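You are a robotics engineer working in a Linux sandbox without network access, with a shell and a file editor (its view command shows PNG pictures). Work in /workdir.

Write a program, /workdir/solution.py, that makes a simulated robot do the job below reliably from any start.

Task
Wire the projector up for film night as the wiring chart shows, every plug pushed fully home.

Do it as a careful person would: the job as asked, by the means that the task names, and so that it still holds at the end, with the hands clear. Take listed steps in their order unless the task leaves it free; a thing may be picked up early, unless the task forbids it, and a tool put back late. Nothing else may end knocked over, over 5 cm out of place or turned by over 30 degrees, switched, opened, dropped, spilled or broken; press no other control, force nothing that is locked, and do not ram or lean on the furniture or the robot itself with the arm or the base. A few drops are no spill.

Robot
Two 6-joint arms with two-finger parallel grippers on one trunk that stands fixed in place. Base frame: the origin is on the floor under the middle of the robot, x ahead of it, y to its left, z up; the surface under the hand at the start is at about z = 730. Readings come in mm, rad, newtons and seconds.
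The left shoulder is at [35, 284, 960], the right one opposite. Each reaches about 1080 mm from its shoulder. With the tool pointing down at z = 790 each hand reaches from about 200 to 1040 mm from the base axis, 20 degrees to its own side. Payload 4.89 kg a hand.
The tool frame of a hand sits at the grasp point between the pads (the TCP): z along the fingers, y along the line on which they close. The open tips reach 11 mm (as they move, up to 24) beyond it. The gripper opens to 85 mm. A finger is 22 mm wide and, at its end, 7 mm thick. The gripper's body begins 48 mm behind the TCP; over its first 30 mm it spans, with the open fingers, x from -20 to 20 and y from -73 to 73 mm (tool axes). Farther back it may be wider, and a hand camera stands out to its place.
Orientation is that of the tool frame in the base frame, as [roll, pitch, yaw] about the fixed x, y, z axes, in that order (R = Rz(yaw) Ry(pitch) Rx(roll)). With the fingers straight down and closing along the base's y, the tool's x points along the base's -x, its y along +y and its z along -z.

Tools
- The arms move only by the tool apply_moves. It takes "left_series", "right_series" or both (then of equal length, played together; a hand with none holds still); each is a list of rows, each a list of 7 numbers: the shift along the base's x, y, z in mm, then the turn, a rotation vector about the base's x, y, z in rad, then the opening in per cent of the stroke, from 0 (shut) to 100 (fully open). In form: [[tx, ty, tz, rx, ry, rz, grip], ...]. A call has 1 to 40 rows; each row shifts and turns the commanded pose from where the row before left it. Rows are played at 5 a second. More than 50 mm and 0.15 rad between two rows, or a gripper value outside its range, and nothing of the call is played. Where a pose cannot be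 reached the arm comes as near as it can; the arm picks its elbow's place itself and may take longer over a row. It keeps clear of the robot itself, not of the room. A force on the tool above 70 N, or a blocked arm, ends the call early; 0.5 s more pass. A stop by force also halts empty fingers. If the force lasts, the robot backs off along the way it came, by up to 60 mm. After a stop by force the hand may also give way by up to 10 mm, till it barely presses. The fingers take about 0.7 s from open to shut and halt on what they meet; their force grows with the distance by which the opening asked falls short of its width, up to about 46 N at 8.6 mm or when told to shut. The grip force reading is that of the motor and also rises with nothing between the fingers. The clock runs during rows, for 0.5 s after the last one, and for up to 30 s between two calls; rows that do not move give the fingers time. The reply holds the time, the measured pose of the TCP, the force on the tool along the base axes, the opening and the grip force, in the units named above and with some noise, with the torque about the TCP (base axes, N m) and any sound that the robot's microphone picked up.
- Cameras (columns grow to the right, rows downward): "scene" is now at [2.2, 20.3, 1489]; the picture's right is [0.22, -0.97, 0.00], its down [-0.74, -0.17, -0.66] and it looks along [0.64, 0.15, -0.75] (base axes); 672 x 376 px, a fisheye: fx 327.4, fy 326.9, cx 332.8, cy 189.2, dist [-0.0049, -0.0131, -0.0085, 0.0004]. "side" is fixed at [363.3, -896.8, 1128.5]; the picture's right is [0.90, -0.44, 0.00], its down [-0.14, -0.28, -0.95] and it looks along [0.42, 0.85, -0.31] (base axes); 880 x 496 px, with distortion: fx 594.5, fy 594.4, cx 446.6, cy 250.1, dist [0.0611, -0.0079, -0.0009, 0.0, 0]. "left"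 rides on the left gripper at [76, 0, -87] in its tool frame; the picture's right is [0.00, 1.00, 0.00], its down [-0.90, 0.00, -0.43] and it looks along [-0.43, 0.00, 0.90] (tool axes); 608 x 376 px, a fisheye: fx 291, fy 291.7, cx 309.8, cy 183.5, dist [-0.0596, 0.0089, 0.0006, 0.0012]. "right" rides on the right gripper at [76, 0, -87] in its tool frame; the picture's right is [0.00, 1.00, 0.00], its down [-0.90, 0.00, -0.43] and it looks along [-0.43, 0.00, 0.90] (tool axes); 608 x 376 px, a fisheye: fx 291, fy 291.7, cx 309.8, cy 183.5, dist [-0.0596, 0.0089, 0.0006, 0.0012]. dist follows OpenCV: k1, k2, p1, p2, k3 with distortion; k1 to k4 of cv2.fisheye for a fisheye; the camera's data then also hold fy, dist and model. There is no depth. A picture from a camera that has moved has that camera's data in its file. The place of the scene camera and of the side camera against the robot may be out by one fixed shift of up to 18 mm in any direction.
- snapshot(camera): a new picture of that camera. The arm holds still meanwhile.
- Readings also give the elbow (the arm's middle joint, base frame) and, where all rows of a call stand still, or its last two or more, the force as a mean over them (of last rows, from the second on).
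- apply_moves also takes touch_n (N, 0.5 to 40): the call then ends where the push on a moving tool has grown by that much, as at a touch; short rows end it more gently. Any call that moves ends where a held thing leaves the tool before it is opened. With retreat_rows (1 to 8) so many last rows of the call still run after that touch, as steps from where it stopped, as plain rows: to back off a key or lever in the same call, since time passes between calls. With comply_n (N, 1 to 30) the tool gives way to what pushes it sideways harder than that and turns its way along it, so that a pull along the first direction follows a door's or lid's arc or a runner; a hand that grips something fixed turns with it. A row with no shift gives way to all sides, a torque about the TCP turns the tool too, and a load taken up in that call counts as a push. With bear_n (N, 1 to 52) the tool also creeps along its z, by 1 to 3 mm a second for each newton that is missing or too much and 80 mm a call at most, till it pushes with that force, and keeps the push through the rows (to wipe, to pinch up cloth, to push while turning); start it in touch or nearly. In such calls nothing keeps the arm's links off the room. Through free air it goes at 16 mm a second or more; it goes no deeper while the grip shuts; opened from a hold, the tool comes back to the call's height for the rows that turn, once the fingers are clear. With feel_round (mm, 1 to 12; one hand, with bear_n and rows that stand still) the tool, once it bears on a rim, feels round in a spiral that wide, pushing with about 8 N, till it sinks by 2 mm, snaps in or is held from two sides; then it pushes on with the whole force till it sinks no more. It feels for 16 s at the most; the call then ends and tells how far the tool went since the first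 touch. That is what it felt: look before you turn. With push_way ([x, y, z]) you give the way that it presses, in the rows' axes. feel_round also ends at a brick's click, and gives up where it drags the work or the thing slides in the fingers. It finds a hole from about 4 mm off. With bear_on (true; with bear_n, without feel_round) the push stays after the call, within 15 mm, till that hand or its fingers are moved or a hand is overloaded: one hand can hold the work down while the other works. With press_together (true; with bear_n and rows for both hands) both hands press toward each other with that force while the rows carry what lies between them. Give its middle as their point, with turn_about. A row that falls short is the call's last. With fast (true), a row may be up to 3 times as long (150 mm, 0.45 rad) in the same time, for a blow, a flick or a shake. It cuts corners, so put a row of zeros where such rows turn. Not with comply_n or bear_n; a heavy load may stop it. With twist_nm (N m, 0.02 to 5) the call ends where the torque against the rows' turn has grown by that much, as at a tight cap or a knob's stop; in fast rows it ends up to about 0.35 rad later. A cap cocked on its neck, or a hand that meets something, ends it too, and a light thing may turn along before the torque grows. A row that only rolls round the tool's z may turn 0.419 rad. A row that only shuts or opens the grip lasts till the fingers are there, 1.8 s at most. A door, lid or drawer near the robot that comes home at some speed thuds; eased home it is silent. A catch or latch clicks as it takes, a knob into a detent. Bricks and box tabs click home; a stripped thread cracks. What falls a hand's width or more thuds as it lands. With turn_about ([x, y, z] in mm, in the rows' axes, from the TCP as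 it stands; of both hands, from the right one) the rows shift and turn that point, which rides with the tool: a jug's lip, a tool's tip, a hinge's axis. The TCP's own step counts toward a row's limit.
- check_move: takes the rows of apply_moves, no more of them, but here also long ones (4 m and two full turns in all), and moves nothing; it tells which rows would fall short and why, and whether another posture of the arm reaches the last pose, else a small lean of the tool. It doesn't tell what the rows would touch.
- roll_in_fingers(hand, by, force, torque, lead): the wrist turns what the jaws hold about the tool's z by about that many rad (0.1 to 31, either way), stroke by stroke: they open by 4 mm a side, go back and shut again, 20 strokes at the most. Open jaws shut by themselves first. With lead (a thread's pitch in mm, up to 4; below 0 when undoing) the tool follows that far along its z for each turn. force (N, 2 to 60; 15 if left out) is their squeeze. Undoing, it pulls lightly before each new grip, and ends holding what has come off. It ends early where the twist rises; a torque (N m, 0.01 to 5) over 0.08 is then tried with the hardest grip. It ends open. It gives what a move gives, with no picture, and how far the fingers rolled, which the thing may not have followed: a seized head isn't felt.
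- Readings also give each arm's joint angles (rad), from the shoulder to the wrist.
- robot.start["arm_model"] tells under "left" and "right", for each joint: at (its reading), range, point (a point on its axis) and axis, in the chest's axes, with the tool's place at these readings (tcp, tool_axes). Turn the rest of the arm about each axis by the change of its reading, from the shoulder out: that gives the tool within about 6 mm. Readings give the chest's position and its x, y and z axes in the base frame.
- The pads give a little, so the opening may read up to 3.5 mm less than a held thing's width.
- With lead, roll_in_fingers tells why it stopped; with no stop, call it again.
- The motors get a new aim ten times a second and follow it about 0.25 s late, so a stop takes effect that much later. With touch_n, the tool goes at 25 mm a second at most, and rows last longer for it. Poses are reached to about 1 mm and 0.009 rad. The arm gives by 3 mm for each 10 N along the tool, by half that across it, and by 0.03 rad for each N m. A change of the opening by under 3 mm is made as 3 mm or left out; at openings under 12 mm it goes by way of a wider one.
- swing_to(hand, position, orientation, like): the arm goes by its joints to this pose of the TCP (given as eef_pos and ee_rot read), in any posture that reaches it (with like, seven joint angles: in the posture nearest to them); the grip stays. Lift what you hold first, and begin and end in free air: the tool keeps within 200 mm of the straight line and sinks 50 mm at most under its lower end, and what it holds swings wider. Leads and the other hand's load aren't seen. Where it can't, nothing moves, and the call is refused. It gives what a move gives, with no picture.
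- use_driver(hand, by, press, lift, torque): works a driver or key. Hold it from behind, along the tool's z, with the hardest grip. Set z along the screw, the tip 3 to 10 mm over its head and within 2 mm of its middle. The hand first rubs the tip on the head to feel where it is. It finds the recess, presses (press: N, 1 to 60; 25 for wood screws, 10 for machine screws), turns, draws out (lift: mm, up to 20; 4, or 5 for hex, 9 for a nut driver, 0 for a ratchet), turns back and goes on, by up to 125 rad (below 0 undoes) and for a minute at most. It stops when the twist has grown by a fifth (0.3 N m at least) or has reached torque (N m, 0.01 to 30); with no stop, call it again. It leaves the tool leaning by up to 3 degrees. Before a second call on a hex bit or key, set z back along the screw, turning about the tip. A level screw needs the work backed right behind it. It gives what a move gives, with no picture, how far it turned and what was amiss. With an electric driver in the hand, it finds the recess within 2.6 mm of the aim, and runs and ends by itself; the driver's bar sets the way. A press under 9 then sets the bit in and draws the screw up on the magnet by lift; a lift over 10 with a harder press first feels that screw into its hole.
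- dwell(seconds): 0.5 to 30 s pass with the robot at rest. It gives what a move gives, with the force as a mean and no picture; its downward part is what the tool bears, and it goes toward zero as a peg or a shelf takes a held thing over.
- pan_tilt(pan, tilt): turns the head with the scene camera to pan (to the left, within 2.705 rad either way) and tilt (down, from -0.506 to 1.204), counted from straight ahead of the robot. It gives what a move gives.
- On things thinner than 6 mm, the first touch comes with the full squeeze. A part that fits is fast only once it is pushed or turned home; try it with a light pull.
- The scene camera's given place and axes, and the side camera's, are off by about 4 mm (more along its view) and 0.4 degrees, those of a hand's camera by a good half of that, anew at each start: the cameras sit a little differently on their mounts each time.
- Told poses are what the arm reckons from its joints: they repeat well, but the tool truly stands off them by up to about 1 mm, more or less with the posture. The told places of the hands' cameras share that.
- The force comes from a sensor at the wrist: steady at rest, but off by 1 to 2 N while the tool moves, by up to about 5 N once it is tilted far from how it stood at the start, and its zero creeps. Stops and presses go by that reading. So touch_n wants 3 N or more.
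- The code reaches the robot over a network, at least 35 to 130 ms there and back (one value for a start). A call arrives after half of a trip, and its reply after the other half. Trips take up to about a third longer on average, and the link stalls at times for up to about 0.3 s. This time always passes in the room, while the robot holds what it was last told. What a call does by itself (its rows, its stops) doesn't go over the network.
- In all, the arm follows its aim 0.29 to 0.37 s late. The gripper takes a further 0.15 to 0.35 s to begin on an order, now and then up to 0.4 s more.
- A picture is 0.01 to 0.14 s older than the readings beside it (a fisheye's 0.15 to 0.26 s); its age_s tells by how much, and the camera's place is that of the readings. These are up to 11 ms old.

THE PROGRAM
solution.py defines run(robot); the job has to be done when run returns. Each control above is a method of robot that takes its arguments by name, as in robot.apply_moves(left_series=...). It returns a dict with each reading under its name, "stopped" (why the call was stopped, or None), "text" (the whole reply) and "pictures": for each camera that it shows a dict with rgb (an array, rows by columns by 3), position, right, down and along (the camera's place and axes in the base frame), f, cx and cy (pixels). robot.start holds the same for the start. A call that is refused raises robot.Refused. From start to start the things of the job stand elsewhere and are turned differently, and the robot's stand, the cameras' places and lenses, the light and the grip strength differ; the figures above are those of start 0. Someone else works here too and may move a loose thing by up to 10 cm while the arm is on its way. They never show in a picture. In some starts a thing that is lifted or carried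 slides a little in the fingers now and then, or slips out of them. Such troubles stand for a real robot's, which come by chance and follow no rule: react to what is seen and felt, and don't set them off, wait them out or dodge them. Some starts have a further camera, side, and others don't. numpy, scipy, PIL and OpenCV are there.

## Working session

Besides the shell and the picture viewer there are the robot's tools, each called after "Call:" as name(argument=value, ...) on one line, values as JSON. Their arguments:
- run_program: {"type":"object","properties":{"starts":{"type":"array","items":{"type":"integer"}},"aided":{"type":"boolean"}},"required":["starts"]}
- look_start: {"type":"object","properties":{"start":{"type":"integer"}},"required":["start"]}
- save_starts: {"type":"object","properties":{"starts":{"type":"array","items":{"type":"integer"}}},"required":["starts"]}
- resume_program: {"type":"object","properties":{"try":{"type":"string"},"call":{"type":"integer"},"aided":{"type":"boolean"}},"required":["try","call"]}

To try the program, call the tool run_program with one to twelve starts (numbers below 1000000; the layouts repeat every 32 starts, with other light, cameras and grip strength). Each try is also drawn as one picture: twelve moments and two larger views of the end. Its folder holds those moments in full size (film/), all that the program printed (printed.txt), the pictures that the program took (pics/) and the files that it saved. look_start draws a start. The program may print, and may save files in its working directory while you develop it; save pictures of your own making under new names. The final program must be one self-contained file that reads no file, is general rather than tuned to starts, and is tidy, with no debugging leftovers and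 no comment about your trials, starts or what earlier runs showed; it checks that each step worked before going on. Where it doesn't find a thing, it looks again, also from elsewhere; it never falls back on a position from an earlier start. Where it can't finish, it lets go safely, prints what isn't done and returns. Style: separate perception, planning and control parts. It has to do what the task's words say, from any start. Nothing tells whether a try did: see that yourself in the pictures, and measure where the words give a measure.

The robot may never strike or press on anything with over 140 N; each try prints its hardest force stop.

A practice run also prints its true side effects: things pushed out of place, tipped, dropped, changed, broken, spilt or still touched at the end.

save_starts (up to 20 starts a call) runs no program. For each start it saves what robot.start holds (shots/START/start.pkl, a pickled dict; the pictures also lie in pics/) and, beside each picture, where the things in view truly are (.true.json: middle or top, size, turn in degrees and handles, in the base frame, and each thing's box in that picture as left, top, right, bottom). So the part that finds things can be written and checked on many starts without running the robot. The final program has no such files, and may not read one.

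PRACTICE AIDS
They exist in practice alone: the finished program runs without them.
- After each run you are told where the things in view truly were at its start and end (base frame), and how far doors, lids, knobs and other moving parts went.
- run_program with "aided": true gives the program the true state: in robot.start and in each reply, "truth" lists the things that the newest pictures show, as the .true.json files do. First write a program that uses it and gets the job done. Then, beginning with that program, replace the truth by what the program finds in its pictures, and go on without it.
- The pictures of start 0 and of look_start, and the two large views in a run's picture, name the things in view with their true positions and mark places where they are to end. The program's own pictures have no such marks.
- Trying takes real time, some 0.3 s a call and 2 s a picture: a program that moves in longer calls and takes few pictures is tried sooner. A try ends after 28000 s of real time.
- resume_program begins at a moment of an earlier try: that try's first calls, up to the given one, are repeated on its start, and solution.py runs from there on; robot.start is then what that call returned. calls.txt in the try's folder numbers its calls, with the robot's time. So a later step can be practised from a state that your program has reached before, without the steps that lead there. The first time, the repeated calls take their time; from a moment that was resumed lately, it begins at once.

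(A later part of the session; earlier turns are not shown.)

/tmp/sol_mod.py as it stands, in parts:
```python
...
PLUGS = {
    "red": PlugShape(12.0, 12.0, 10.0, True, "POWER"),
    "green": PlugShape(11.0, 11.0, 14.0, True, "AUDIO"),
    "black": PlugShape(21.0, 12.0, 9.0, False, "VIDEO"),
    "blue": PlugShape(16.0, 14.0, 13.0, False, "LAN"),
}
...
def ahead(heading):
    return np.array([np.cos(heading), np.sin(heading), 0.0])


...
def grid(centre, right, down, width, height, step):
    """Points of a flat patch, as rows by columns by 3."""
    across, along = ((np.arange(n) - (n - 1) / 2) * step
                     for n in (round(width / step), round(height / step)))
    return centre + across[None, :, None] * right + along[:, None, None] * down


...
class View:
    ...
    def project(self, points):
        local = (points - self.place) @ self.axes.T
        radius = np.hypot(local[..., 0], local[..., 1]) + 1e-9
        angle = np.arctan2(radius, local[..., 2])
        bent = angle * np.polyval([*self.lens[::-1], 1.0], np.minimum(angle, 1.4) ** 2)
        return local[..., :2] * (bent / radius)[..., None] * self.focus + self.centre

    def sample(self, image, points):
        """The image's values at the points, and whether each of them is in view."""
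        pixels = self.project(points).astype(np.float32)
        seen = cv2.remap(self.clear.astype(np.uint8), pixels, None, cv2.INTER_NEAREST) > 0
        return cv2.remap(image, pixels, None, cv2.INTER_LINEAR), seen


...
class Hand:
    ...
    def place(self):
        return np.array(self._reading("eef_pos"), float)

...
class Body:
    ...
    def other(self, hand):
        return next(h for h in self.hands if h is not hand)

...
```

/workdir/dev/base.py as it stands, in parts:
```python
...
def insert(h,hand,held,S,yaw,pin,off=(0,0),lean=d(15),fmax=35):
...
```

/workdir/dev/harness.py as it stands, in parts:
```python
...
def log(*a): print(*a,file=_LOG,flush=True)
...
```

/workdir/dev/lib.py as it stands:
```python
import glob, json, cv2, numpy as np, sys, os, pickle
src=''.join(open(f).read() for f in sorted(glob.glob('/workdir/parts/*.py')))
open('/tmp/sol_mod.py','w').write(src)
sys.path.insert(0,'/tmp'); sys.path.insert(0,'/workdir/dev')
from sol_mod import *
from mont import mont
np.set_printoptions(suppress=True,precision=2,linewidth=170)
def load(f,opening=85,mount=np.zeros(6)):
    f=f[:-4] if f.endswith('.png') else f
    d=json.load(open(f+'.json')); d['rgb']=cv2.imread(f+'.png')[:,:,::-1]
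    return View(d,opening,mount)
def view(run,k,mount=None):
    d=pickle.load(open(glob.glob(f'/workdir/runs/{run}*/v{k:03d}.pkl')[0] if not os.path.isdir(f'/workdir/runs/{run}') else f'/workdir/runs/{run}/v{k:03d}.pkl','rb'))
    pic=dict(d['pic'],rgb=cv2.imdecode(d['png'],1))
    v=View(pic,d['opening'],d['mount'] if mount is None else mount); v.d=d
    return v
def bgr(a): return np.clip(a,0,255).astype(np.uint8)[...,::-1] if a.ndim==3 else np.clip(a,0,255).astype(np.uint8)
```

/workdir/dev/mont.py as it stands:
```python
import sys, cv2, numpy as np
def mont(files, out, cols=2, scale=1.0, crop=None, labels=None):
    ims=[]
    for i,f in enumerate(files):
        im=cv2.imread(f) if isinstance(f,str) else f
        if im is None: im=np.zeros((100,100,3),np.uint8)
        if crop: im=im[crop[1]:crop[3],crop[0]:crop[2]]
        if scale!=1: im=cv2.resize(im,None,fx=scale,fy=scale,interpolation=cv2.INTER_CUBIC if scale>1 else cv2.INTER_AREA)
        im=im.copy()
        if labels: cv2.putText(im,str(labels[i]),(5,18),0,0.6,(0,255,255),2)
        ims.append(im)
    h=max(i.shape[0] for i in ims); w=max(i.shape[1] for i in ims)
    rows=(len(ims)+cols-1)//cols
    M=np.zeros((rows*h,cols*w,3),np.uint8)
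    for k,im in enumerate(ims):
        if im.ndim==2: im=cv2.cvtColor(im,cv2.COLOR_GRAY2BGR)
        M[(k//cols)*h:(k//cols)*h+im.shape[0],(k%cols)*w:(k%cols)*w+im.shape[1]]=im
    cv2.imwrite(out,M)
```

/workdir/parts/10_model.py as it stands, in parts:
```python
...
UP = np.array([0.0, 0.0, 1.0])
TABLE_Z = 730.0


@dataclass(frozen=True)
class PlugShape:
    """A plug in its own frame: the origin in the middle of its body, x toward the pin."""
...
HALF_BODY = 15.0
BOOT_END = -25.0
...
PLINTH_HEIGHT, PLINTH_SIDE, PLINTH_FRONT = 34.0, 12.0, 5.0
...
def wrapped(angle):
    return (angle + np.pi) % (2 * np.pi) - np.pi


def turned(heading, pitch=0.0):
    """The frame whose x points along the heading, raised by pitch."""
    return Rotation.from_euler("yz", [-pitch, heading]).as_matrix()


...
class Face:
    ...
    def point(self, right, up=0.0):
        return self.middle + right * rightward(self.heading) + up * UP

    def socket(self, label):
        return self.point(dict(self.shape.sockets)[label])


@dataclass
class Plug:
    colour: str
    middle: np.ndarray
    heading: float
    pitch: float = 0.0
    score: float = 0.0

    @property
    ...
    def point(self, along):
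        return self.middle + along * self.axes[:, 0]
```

View /workdir/view/a.png

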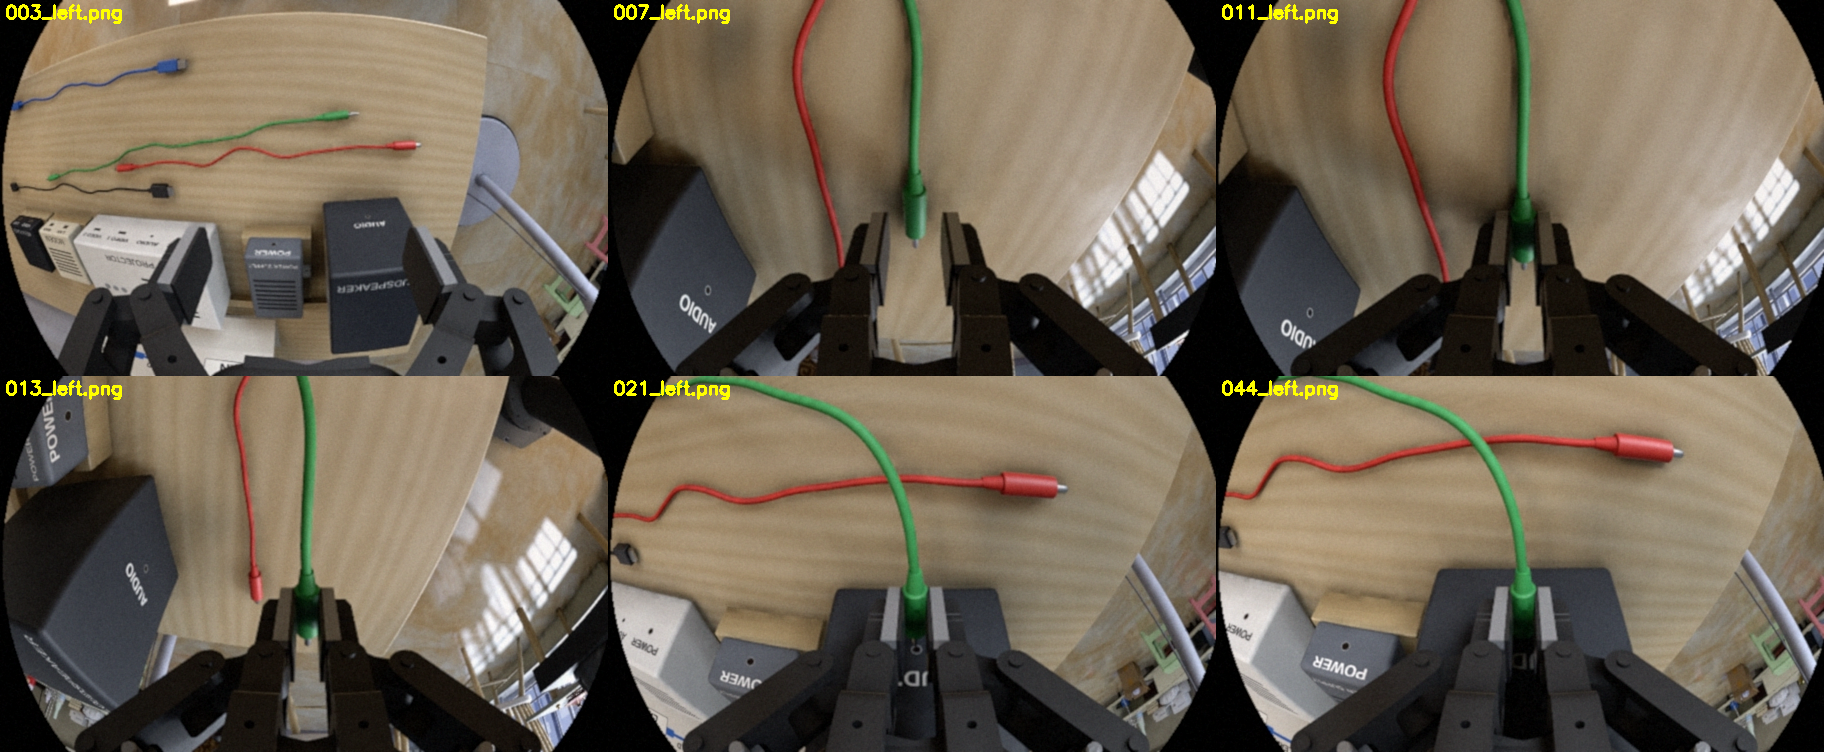

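```bash
cd /workdir; cat > /tmp/a.py <<'E'
import sys; sys.path.insert(0,'/workdir/dev')
from lib import *
rows={c:[] for c in PLUGS}; W=[]
for s in (1,3,5,8,11,19,21,23,26,28,30,31):
  for k in (0,1):
    v=view(f'008_start{s}',k)
    pts=grid(np.array([710,v.place[1],730.]),np.array([0,-1.,0]),np.array([-1.,0,0]),400,200,4)
    im,seen=v.sample(v.rgb,pts); wood=np.median(im[seen],axis=0); W.append(wood)
    for t in v.d['truth']:
        if t['name'].endswith('plug'):
            c=t['name'].split()[0]; h=np.radians(t['yaw']+90)
            p=np.array(t['centre'])-ahead(h)*(max(t['size'])/2-25)
            if abs(p[1]-v.place[1])>250: continue
            px=v.project(p); x,y=np.round(px).astype(int)
            patch=v.rgb[y-5:y+6,x-5:x+6].reshape(-1,3)/wood
            d=np.linalg.norm(patch-1,axis=1); rows[c].append(np.median(patch[d>np.percentile(d,65)],axis=0))
print('wood',np.min(W,0),np.median(W,0),np.max(W,0))
for c in rows: r=np.array(rows[c]); print(c,len(r),r.min(0),np.median(r,0),r.max(0))
E
python /tmp/a.py
```

```text
wood [137.66 114.94  87.34] [165.18 144.37 110.33] [254.84 254.53 197.44]
red 24 [0.65 0.24 0.22] [0.83 0.35 0.37] [1.02 0.46 0.49]
green 24 [0.27 0.45 0.32] [0.38 0.7  0.49] [0.47 0.89 0.62]
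black 23 [0.15 0.15 0.2 ] [0.21 0.22 0.28] [0.36 0.33 0.4 ]
blue 23 [0.21 0.4  0.71] [0.29 0.54 1.25] [0.43 0.62 1.5 ]
```

```bash
cd /workdir; cat > /tmp/a.py <<'E'
import sys; sys.path.insert(0,'/workdir/dev')
from lib import *
ims=[];lab=[]
for s in (1,3,5,8,11,19,21,23,26,28,30,31):
  for k in (0,1):
    v=view(f'008_start{s}',k); ims.append(bgr(v.rgb)); lab.append(f'{s}/{k}')
mont(ims,'view/a.png',cols=6,scale=0.5,labels=lab)
E
python /tmp/a.py
```

```text
(no output)
```

View /workdir/view/a.png

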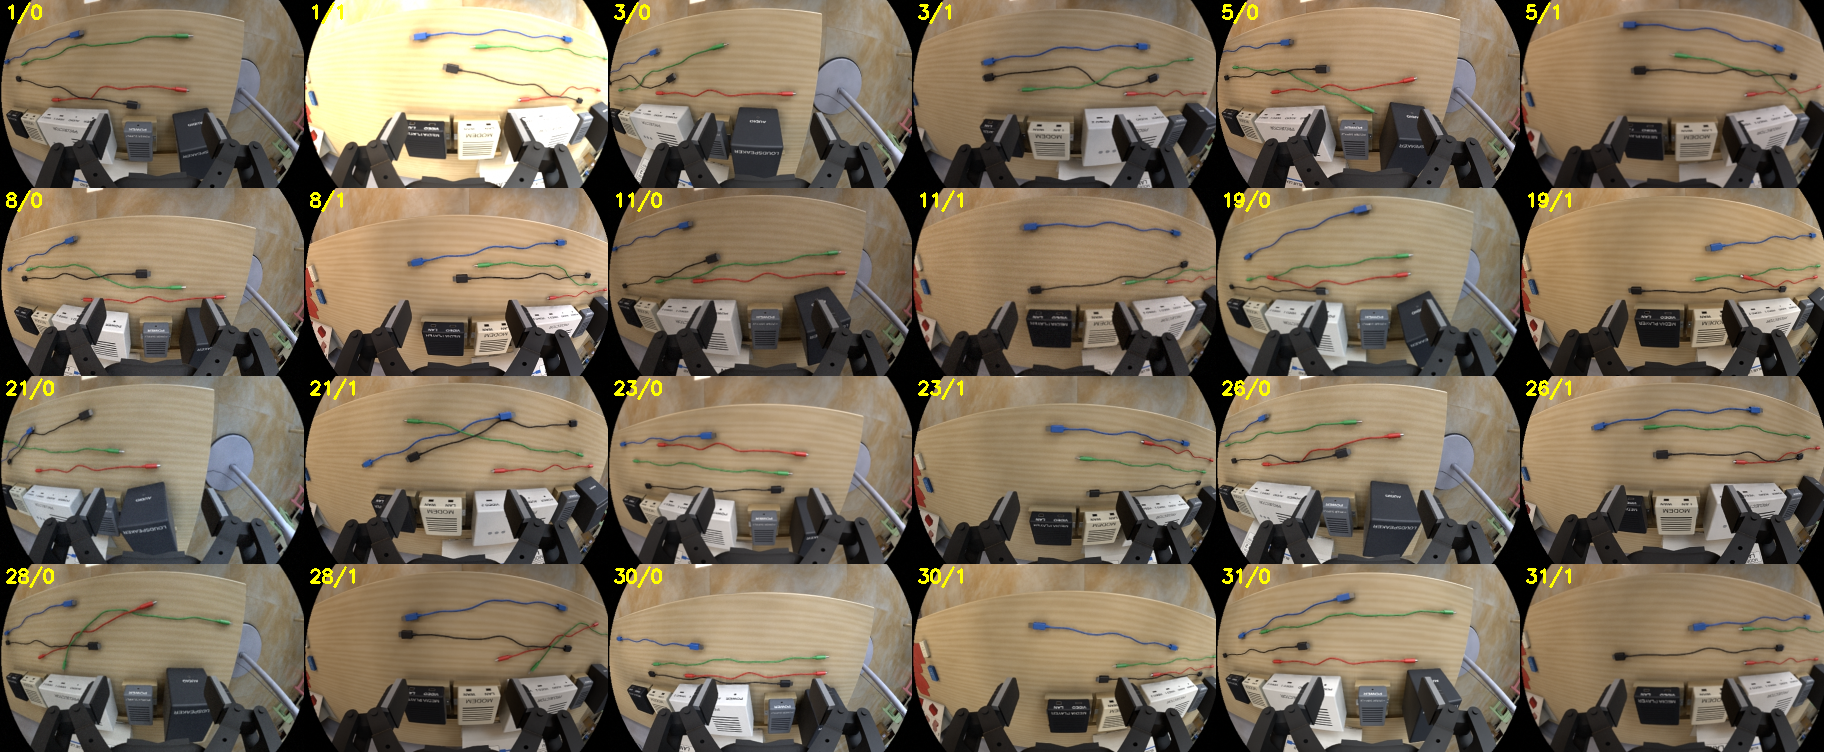

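```bash
cd /workdir; cat > /tmp/a.py <<'E'
import sys; sys.path.insert(0,'/workdir/dev')
from lib import *
for s in (1,3,5,8,11,19,21,23,26,28,30,31):
  out={'left':'','right':''}
  for h in out:
    im=cv2.imread(f'runs/008_start{s}/pics/000_{h}.png'); out[h]+=f"({im.mean():.0f})"
  for k in range(24):
    v=view(f'008_start{s}',k); sat=(v.rgb.max(2)>250).mean()
    out[v.d['hand']]+=f" {v.grey.mean():.0f}"+(f"[{sat:.2f}]" if sat>0.04 else '')
  print(s,'L',out['left'],' R',out['right'])
print(view('008_start1',1).d['pic'].keys())
E
python /tmp/a.py
```

```text
1 L (99) 96 96 99 100 103 102 110 112 103 106 102 104  R (186) 188[0.64] 183[0.54] 172[0.45] 180[0.52] 182[0.52] 187[0.59] 178[0.54] 179[0.53] 172[0.43] 175[0.47] 180[0.55] 171[0.32]
3 L (111) 110 99 94 95 105 93 104 97 113 107 99 116  R (105) 96 113 105 98 113 118 112 110 104 103 109 113
5 L (112) 106 90 99 86 105 101 104 110 106 101 111 103  R (95) 98 96 103 98 113 115 102 105 105 97 102 113
8 L (105) 111 100 108 108 104 104 98 122 118 104 103 99  R (109) 124 115 110 115 114 121 113 113 117 102 124 116
11 L (85) 86 76 82 81 80 89 89 89 88 78 77 92  R (92) 99 82 91 94 97 106 95 91 91 86 92 100
19 L (117) 108 112 105 117 112 103 110 121 110 116 117 124[0.06]  R (114) 107 103 96 111 111 117 108 117 103 104 107 116
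21 L (116) 111 95 103 104 110 103 109 103 106 104 103 101  R (112) 111 104 113 109 113 123 119 117 116 107 108 121
23 L (103) 111 105 102 99 103 101 101 113 106 106 99 107  R (103) 104 98 106 110 115 119 108 110 100 112 106 112
26 L (112) 113 103 109 96 112 104 111 118 111 105 105 117  R (102) 104 99 115 113 109 123 107 102 99 100 114 114
28 L (99) 99 94 93 99 111 98 94 105 97 99 97 115  R (83) 90 89 86 88 106 97 86 94 91 91 98 95
30 L (122) 124 103 118 113 115 112 108 118 118 127 118 112  R (96) 112 86 100 100 107 113 98 106 112 101 99 100
31 L (118) 117 100 104 104 112 104 103 125 115 110 107 128[0.08]  R (105) 98 99 100 102 104 113 108 101 97 96 105 115
dict_keys(['position', 'right', 'down', 'along', 'f', 'cx', 'cy', 'fy', 'dist', 'model', 'age_s'])
```

```bash
cd /workdir; cat > /tmp/a.py <<'E'
import sys; sys.path.insert(0,'/workdir/dev')
from lib import *
o=[]
for s in range(32):
  r=f'{s}:'
  for h in ('left','right'):
    im=cv2.imread(glob.glob(f'shots/{s}/pics/*_{h}.png')[0]); 
    g=im.astype(np.float32).mean(2); hp=g-cv2.GaussianBlur(g,(0,0),1.0)
    r+=f" {im.mean():.0f}/{np.median(np.abs(hp[30:150,200:400])):.1f}"
  o.append(r)
print(' | '.join(o))
ims=[bgr(view('008_start1',k).rgb) for k in (1,3,6,9,12,14)]
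mont(ims,'view/a.png',cols=3)
E
python /tmp/a.py
```

```text
0: 107/1.1 86/0.9 | 1: 99/0.7 186/0.5 | 2: 104/1.0 91/0.6 | 3: 111/0.7 105/0.7 | 4: 109/0.6 100/0.6 | 5: 112/0.9 95/0.5 | 6: 119/0.8 103/0.7 | 7: 104/0.6 100/0.5 | 8: 105/1.2 109/0.5 | 9: 109/1.0 98/0.6 | 10: 103/1.2 107/0.5 | 11: 85/1.0 92/1.3 | 12: 97/1.1 105/0.9 | 13: 115/1.4 95/0.8 | 14: 101/1.1 112/0.7 | 15: 111/1.0 97/1.0 | 16: 108/1.3 104/0.6 | 17: 110/0.5 107/0.7 | 18: 115/0.6 127/0.6 | 19: 117/0.8 114/0.6 | 20: 102/1.2 105/0.6 | 21: 116/1.2 112/0.9 | 22: 110/0.7 112/1.1 | 23: 103/0.5 103/0.8 | 24: 108/0.9 106/0.6 | 25: 115/0.5 120/0.5 | 26: 112/0.9 102/0.7 | 27: 102/1.2 109/0.7 | 28: 99/1.1 83/0.4 | 29: 124/0.5 111/0.7 | 30: 122/0.7 96/0.6 | 31: 118/0.5 105/0.6
```

View /workdir/view/a.png

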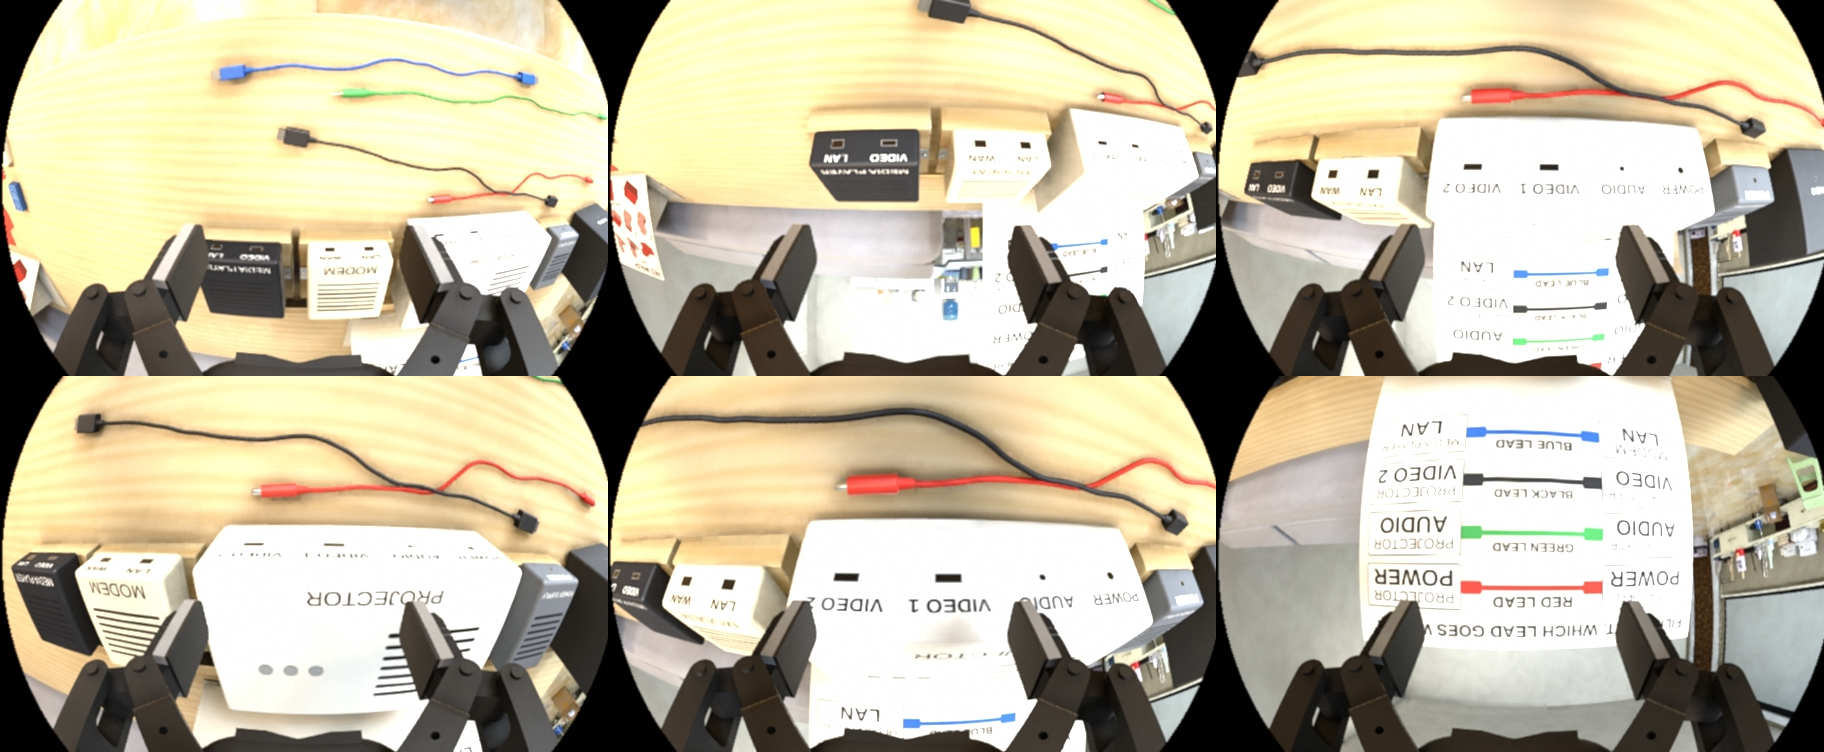

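```bash
cd /workdir; cat > /tmp/a.py <<'E'
import sys; sys.path.insert(0,'/workdir/dev')
from lib import *
ims=[];lab=[]
for s in (1,3,5,8,11,19,21,23,26,28,30,31):
    v=view(f'008_start{s}',23); ims.append(bgr(v.rgb)[::-1,::-1][60:,100:520]); lab.append(s)
mont(ims,'view/a.png',cols=4,labels=lab)
E
python /tmp/a.py
```

```text
(no output)
```

View /workdir/view/a.png

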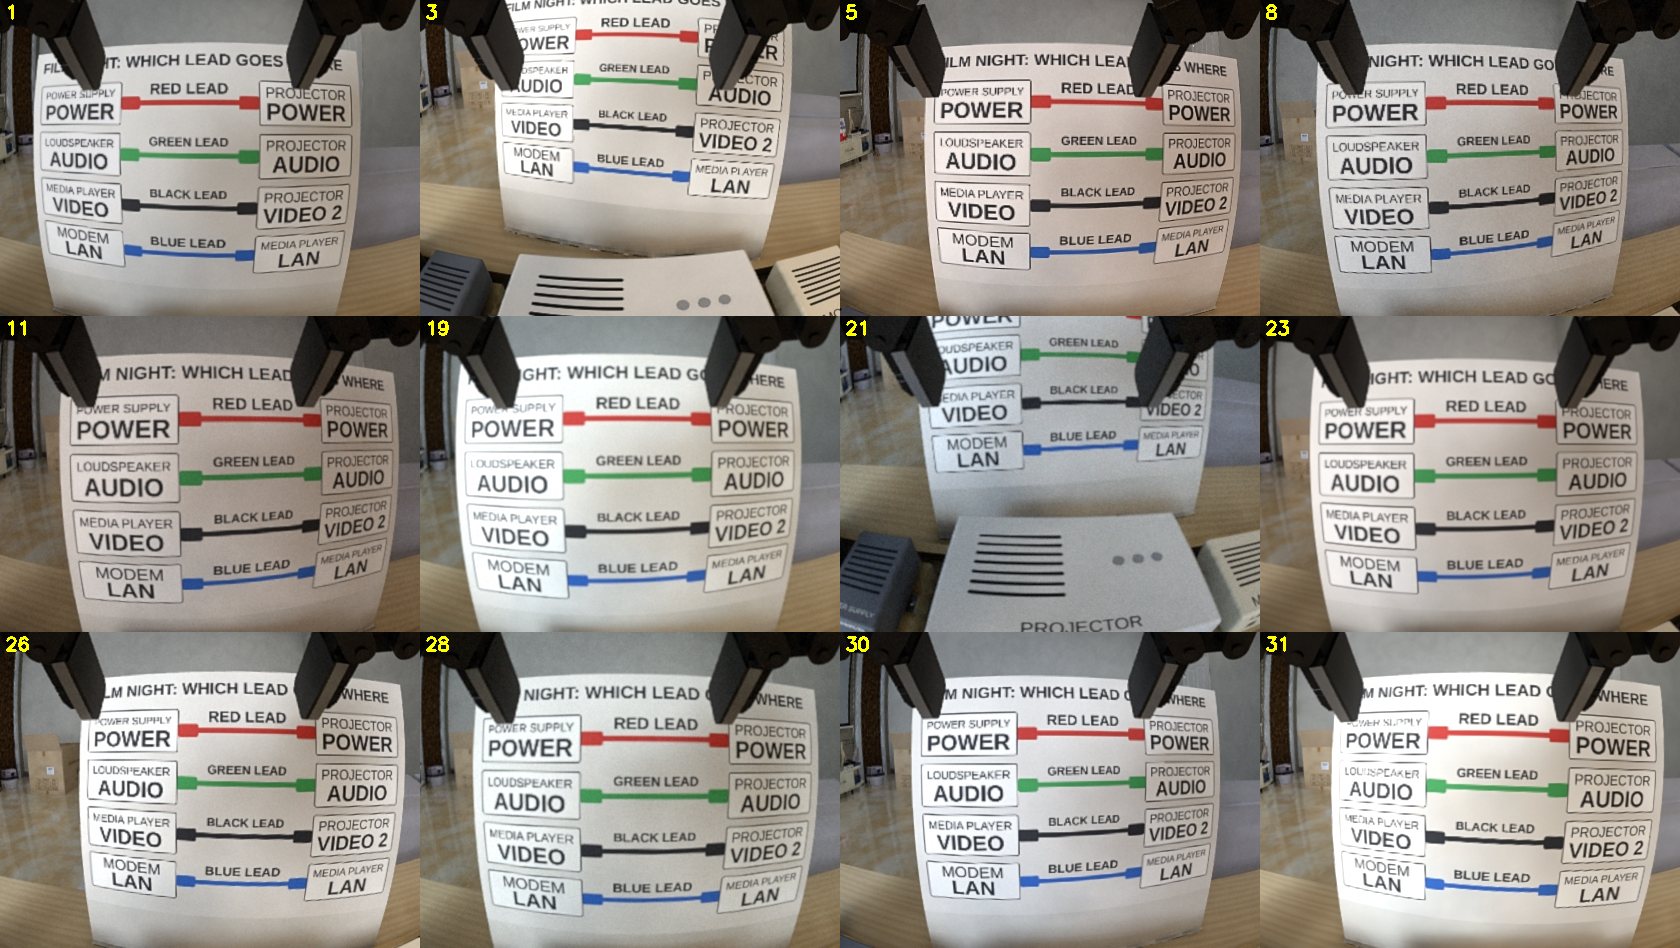

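```bash
cd /workdir; python - <<'E'
s=open('parts/10_model.py').read()
s=s.replace('''@dataclass
class Face:''','''def ramp(value, none, full):
    return np.clip((value - none) / (full - none), 0.0, 1.0)


@dataclass(frozen=True)
class Box:
    """An upright box, between two corners in the frame of an origin and a heading."""
    origin: np.ndarray
    heading: float
    low: tuple
    high: tuple

    def local(self, points):
        return (points - self.origin) @ turned(self.heading)

    def distance(self, points):
        local = self.local(points)
        beyond = np.maximum(np.array(self.low) - local, local - np.array(self.high))
        return np.linalg.norm(np.maximum(beyond, 0), axis=-1) + np.minimum(beyond.max(axis=-1), 0)

    def hides(self, eye, points, margin):
        start = self.local(eye)
        way = self.local(points) - start + 1e-9
        first, second = (np.array(self.low) - margin - start) / way, (np.array(self.high) + margin - start) / way
        enters, leaves = np.minimum(first, second).max(axis=-1), np.maximum(first, second).min(axis=-1)
        return (enters < leaves) & (enters < 1) & (leaves > 0)


@dataclass
class Face:''')
s=s.replace('''        return self.point(dict(self.shape.sockets)[label])
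''','''        return self.point(dict(self.shape.sockets)[label])

    def boxes(self):
        shape, foot = self.shape, np.array([*self.middle[:2], TABLE_Z])
        half = shape.width / 2
        boxes = [Box(foot, self.heading, (0, -half, -10), (shape.depth, half, shape.height))]
        if shape.plinth:
            half += PLINTH_SIDE
            boxes.append(Box(foot, self.heading, (-PLINTH_FRONT, -half, -10), (shape.depth, half, PLINTH_HEIGHT)))
        return boxes
''')
s+='''
    def box(self):
        across, up = self.shape.width / 2, self.shape.height / 2
        return Box(self.middle, self.heading, (BOOT_END, -across, -up), (HALF_BODY + self.shape.pin, across, up))
'''
open('parts/10_model.py','w').write(s)
E
cat > parts/40_plugs.py <<'E'

# =============================================================================
# Perception: plugs and leads on the table
# =============================================================================

WORK_AREA = (np.array([TABLE_EDGE_X, -700.0]), np.array([1000.0, 560.0]))
MAP_Z = TABLE_Z + 6.0


def colour_shares(rgb, wood):
    """For each lead's colour, how much each pixel looks like it, from 0 to 1."""
    tone = rgb / wood
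    red, green, blue = np.moveaxis(tone / (tone.mean(axis=-1, keepdims=True) + 0.08), -1, 0)
    shares = {"red": ramp(red - green, 0.15, 0.55),
              "green": ramp(green - np.maximum(red, blue), 0.04, 0.24),
              "blue": ramp(blue - green, 0.3, 0.7)}
    shares["black"] = ramp(tone.max(axis=-1), 0.72, 0.42) * (1 - np.maximum.reduce(list(shares.values())))
    return {colour: share.astype(np.float32) for colour, share in shares.items()}


class TableMap:
    """What one view shows of the table round a centre, as seen from straight above."""

    def __init__(self, view, obstacles, centre, radius, step):
        self.view, self.step = view, step
        self.low = np.maximum(centre[:2] - radius, WORK_AREA[0])
        high = np.minimum(centre[:2] + radius, WORK_AREA[1])
        xs, ys = (np.arange(a, b, step) for a, b in zip(self.low, high))
        self.points = np.stack(np.broadcast_arrays(xs[:, None], ys[None, :], MAP_Z), axis=-1)
        rgb, self.seen = view.sample(view.rgb, self.points)
        for box in obstacles:
            self.seen &= ~box.hides(view.place, self.points, 3.0)
        rgb[~self.seen] = np.median(rgb[self.seen], axis=0) if self.seen.any() else 128
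        wood = cv2.medianBlur(rgb.astype(np.uint8), 2 * round(30 / step) + 1).astype(np.float32) + 1
        self.shares = colour_shares(rgb, wood)

    def at(self, image, places):
        cells = np.moveaxis((places[..., :2] - self.low) / self.step, -1, 0)
        return ndimage.map_coordinates(image, cells, order=1, output=np.float32)

    def _probes(self, shape, middle, heading):
        """Places that a plug lying so would cover or leave bare, with weights that add up to its score."""
        slant = np.abs((middle - self.view.place) @ turned(heading))
        slant = slant / slant[2]
        length = HALF_BODY + shape.height / 2 * slant[0] * (0.7 if shape.round else 1.0)
        width = shape.width / 2 * np.hypot(1, slant[1]) if shape.round else (shape.width + shape.height * slant[1]) / 2
        lengthwise, crosswise = np.linspace(-0.8, 0.8, 7) * length, np.linspace(-0.6, 0.6, 3) * width
        nose = length + 2.5 if shape.round else length + shape.pin + 2.5
        groups = [
            (0.55, [(x, y) for x in lengthwise for y in (1.5 - width, 0, width - 1.5)]),
            (0.20, [(x, y) for x in (2 - length, length - 2) for y in crosswise]),
            (0.25, [(BOOT_END - x, 0) for x in (-3, 0, 3, 6, 9)]),
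            (-0.50, [(x, y) for x in lengthwise for y in (-width - 2, width + 2)]),
            (-0.25, [(x, y) for x in (nose, nose + 4) for y in crosswise]),
            (-0.25, [(-length - x, y * max(width - 1.5, 5.5)) for x in (2.5, 5, 9) for y in (-1, 1)]),
        ]
        offsets = np.array([place for _, places in groups for place in places])
        weights = np.array([weight / len(places) for weight, places in groups for _ in places])
        return offsets @ turned(heading)[:2, :2].T, weights

    def _best_pose(self, colour, middle, headings, reach, step):
        line = np.arange(-reach, reach + step / 2, step)
        middles = middle[:2] + np.stack(np.meshgrid(line, line), axis=-1).reshape(-1, 2)
        best = None
        for heading in headings:
            offsets, weights = self._probes(PLUGS[colour], middle, heading)
            scores = self.at(self.shares[colour], middles[:, None] + offsets) @ weights
            if best is None or scores.max() > best.score:
                place = np.array([*middles[np.argmax(scores)], TABLE_Z + PLUGS[colour].height / 2])
                best = Plug(colour, place, wrapped(heading), score=float(scores.max()))
        return best

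    def plugs(self, colour):
        """The loose plugs of that colour, the clearest first."""
        bulk = cv2.GaussianBlur(self.shares[colour], (0, 0), 4.5 / self.step)
        peaks = (bulk == ndimage.maximum_filter(bulk, round(24 / self.step))) & (bulk > 0.5)
        found = []
        for peak in self.points[peaks][np.argsort(-bulk[peaks])[:6]]:
            plug = self._best_pose(colour, peak, np.radians(np.arange(0, 360, 10)), 10.0, 2.0)
            plug = self._best_pose(colour, plug.middle, plug.heading + np.radians(np.arange(-8, 9, 2)), 2.5, 0.5)
            found.append(plug)
        return distinct(found)

    def lead_from(self, plug, length):
        """Points of the plug's lead, followed from the boot on for that length at most."""
        place, heading, points = plug.point(BOOT_END), plug.heading + np.pi, []
        while 6.0 * len(points) < length:
            headings = heading + np.radians(np.arange(-40, 41, 5))
            ways = np.stack([np.cos(headings), np.sin(headings), 0 * headings], axis=-1)
            rays = place + ways[:, None] * np.arange(3.0, 16.0, 3.0)[:, None]
            scores = self.at(self.shares[plug.colour], rays).mean(axis=1) - 0.1 * np.abs(headings - heading)
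            if scores.max() < 0.25:
                break
            place, heading = place + 6.0 * ways[np.argmax(scores)], headings[np.argmax(scores)]
            points.append(place)
        return points


def distinct(plugs, least=0.45):
    """Of plugs that were found at the same place, the clearest."""
    kept = []
    for plug in sorted(plugs, key=lambda p: -p.score):
        if plug.score > least and all(np.linalg.norm(plug.middle - other.middle) > 15 for other in kept):
            kept.append(plug)
    return kept
E
sed -i 's/^TABLE_Z = 730.0/TABLE_Z, TABLE_EDGE_X = 730.0, 585.0/' parts/10_model.py
cat >> dev/lib.py <<'E'
import re
def faces_of(run):
    F={}
    for l in open(f'/workdir/runs/{run}/log.txt'):
        m=re.search(r"name='([A-Z ]+)', middle=array\(\[([^\]]*)\]\), heading=np.float64\(([^)]*)\)",l)
        if m: F[m[1]]=Face(m[1],np.array([float(x) for x in m[2].split(',')]),float(m[3]))
    return F
def true_plugs(truth):
    out=[]
    for t in truth or []:
        if t['name'].endswith(' plug'):
            h=np.radians(t['yaw']+90); out.append(Plug(t['name'].split()[0],np.array(t['centre'])-ahead(h)*(max(t['size'])/2-25),wrapped(h)))
    return out
E
cat > /tmp/a.py <<'E'
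import sys,time; sys.path.insert(0,'/workdir/dev')
from lib import *
errs={c:[] for c in PLUGS}
for s in (1,3,5,8,11,19,21,23,26,28,30,31):
  obs=[b for f in faces_of(f'008_start{s}').values() for b in f.boxes()]
  for k in (0,1):
    v=view(f'008_start{s}',k); t0=time.time()
    M=TableMap(v,obs,np.array([780,v.place[1],0]),310,1.25)
    T=true_plugs(v.d['truth'])
    for c in PLUGS:
        P=M.plugs(c); used=set()
        for t in T:
            if t.colour!=c: continue
            near=[i for i,p in enumerate(P) if np.linalg.norm(p.middle-t.middle)<14]
            if near:
                p=P[near[0]]; used.add(near[0]); d=(p.middle-t.middle)@t.axes; errs[c].append([d[0],d[1],np.degrees(wrapped(p.heading-t.heading)),p.score])
                if abs(errs[c][-1][2])>12 or p.score<0.65: print(s,k,c,'odd',t.middle,np.array(errs[c][-1]))
            elif abs(t.middle[1]-v.place[1])<270: print(s,k,c,'missed',t.middle,'seen',M.at(M.seen.astype(np.float32),t.middle[None]))
        for i,p in enumerate(P):
            if i not in used: print(s,k,c,'false',p.middle,round(p.score,2))
print(time.time()-t0)
for c in errs: e=np.array(errs[c]); print(c,len(e),np.median(e,0),np.median(np.abs(e-np.median(e,0)),0),e.min(0),e.max(0))
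E
python /tmp/a.py
```

```text
1 0 black false [976.5  79.4 736. ] 0.52
1 1 red odd [ 832. -134.  736.] [-0.68 -3.73  0.    0.52]
1 1 black false [ 970.  -356.2  736. ] 0.62
3 1 green false [ 774.75 -246.7   735.5 ] 0.54
3 1 black missed [759.81 -76.54 736.  ] seen [1.]
3 1 black missed [ 757.05 -548.5   736.  ] seen [1.]
3 1 black false [ 967.75 -294.95  736.  ] 0.75
5 0 red false [802.   -92.25 736.  ] 0.82
5 0 black false [970.75 218.75 736.  ] 0.72
5 0 black false [939.25 222.   736.  ] 0.64
5 0 black false [924.75  80.25 736.  ] 0.63
5 1 black false [ 978.25 -353.45  736.  ] 0.66
5 1 black false [ 944.   -353.45  736.  ] 0.5
5 1 black false [ 992.75 -343.95  736.  ] 0.49
5 1 blue odd [659.87 -31.49 737.  ] [ 9.2  -1.33  1.    0.59]
8 0 red missed [865. 400. 736.] seen [0.]
8 0 red missed [877.  -9. 736.] seen [0.]
8 0 black false [978.25 274.15 736.  ] 0.76
8 1 black false [ 976.5  -301.15  736.  ] 0.55
8 1 black false [ 956.25 -301.15  736.  ] 0.54
8 1 blue odd [686.26 -32.48 737.  ] [-8.42  0.73 -2.    0.63]
11 0 black missed [745.87  67.48 736.  ] seen [1.]
11 0 black false [978.5 138.2 736. ] 0.74
11 1 green odd [ 812.76 -148.01  735.  ] [-2.49 -1.72 -1.    0.65]
11 1 black false [ 979.5 -302.5  736. ] 0.55
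11 1 black false [ 908.75 -295.75  736.  ] 0.52
11 1 black false [ 942.75 -305.    736.  ] 0.5
19 0 black odd [842.   52.5 736. ] [ 0.65 -0.5  -2.    0.53]
19 0 black false [963.5 278.4 736. ] 0.87
19 1 black false [ 986.75 -292.5   736.  ] 0.55
19 1 black false [ 953.25 -301.25  736.  ] 0.55
21 1 black missed [ 775.17 -446.47  736.  ] seen [1.]
21 1 black false [ 967.25 -297.35  736.  ] 0.85
21 1 black false [ 949.25 -298.85  736.  ] 0.62
23 0 red odd [ 728. -109.  736.] [-1.1  -2.35 -1.    0.64]
23 0 black odd [874.99 239.5  736.  ] [-2.37  4.53  5.    0.65]
23 0 black false [968.25 286.8  736.  ] 0.46
23 1 black false [ 962.25 -300.1   736.  ] 0.54
23 1 black false [ 986.25 -300.1   736.  ] 0.46
26 0 red false [790.   -31.15 736.  ] 0.57
26 0 black false [942.75 167.85 736.  ] 0.64
26 1 red false [786.25 -38.5  736.  ] 0.67
26 1 black false [ 973.75 -247.75  736.  ] 0.73
26 1 black false [ 899.5 -238.5  736. ] 0.62
28 0 green false [703.25 361.8  735.5 ] 0.61
28 0 green false [772.5  -53.95 735.5 ] 0.58
28 0 green false [739.5 -16.2 735.5] 0.56
28 0 black odd [777.02  28.5  736.  ] [3.64 4.65 2.   0.65]
28 0 black false [966.25 217.8  736.  ] 0.72
28 0 black false [907.   218.55 736.  ] 0.65
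28 0 black false [938.75 212.05 736.  ] 0.61
28 0 black false [990.25 212.3  736.  ] 0.58
28 1 green false [780.25 -55.7  735.5 ] 0.54
28 1 black false [ 909.75 -356.45  736.  ] 0.54
28 1 black false [ 986.25 -359.45  736.  ] 0.53
28 1 black false [ 956.5 -358.2  736. ] 0.49
30 0 red missed [863. 375. 736.] seen [0.]
30 0 red odd [874. -34. 736.] [   1.14   -0.29 -178.      0.64]
30 0 black odd [896.02 267.5  736.  ] [-2.    2.7   4.    0.52]
30 0 black false [970.25 318.1  736.  ] 0.67
30 0 black false [991.75 329.1  736.  ] 0.57
30 0 black false [888.5  -52.65 736.  ] 0.5
30 0 blue odd [774.82  10.51 737.  ] [ 2.4  -2.41 -3.    0.63]
30 1 black missed [ 880.98 -222.5   736.  ] seen [1.]
30 1 black false [ 873.  -235.6  736. ] 0.46
31 0 green missed [676.17 405.01 735.  ] seen [1.]
31 0 green false [675.5 384.5 735.5] 0.61
31 1 black false [ 917.75 -301.85  736.  ] 0.56
31 1 black false [ 951.25 -304.85  736.  ] 0.48
31 1 black false [ 986.25 -303.6   736.  ] 0.47
0.4107215404510498
red 23 [-1.39  0.82  0.    0.91] [2.29 1.43 1.   0.04] [ -10.28   -4.7  -178.      0.52] [2.3  6.   2.   0.99]
green 24 [-2.24  0.73  0.    0.81] [2.24 1.82 1.   0.09] [-8.47 -5.22 -4.    0.65] [4.02 6.51 3.   0.97]
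black 20 [0.49 1.47 0.5  0.76] [2.01 2.47 1.5  0.07] [-5.43 -5.61 -3.    0.52] [5.52 5.51 5.   0.88]
blue 27 [ 1.71 -0.25  0.    0.81] [1.96 2.11 0.   0.08] [-8.42 -5.05 -3.    0.59] [9.2  3.95 2.   0.93]
```

```bash
cd /workdir; cat >> dev/lib.py <<'E'
def draw_map(M,plugs=(),scale=1.5,shares=False):
    im=bgr(M.view.sample(M.view.rgb,M.points)[0]).copy()
    if shares:
        S=M.shares; im=bgr(255*np.dstack([S['red']+S['black'],S['green']+S['black'],S['blue']+S['black']])).copy()
    im[~M.seen]=(im[~M.seen]*0.5+np.array([60,0,60])).astype(np.uint8)
    im=cv2.resize(im,None,fx=scale,fy=scale,interpolation=cv2.INTER_LINEAR)
    px=lambda p: tuple(int(round((a+.5)*scale-.5)) for a in ((p[:2]-M.low)/M.step)[::-1])
    for p in plugs:
        cv2.arrowedLine(im,px(p.middle),px(p.point(25)),(0,255,255),1,cv2.LINE_AA,tipLength=.3)
        for q in M.lead_from(p,120): cv2.circle(im,px(q),1,(255,255,0),-1)
    im=im[::-1,::-1].copy()
    for p in plugs:
        x,y=px(p.middle); cv2.putText(im,f'{p.score:.2f}',(im.shape[1]-x-12,im.shape[0]-y-14),0,0.4,(255,0,255),1)
    return im
E
cat > /tmp/a.py <<'E'
import sys,time; sys.path.insert(0,'/workdir/dev')
from lib import *
ims=[]
for s,k in ((3,1),(11,0),(5,0),(28,0),(30,1),(31,0)):
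    obs=[b for f in faces_of(f'008_start{s}').values() for b in f.boxes()]
    v=view(f'008_start{s}',k)
    M=TableMap(v,obs,np.array([780,v.place[1],0]),310,1.25)
    P=[p for c in PLUGS for p in M.plugs(c)]
    ims.append(draw_map(M,P,1.25))
mont(ims,'view/a.png',cols=3)
E
python /tmp/a.py
```

```text
(no output)
```

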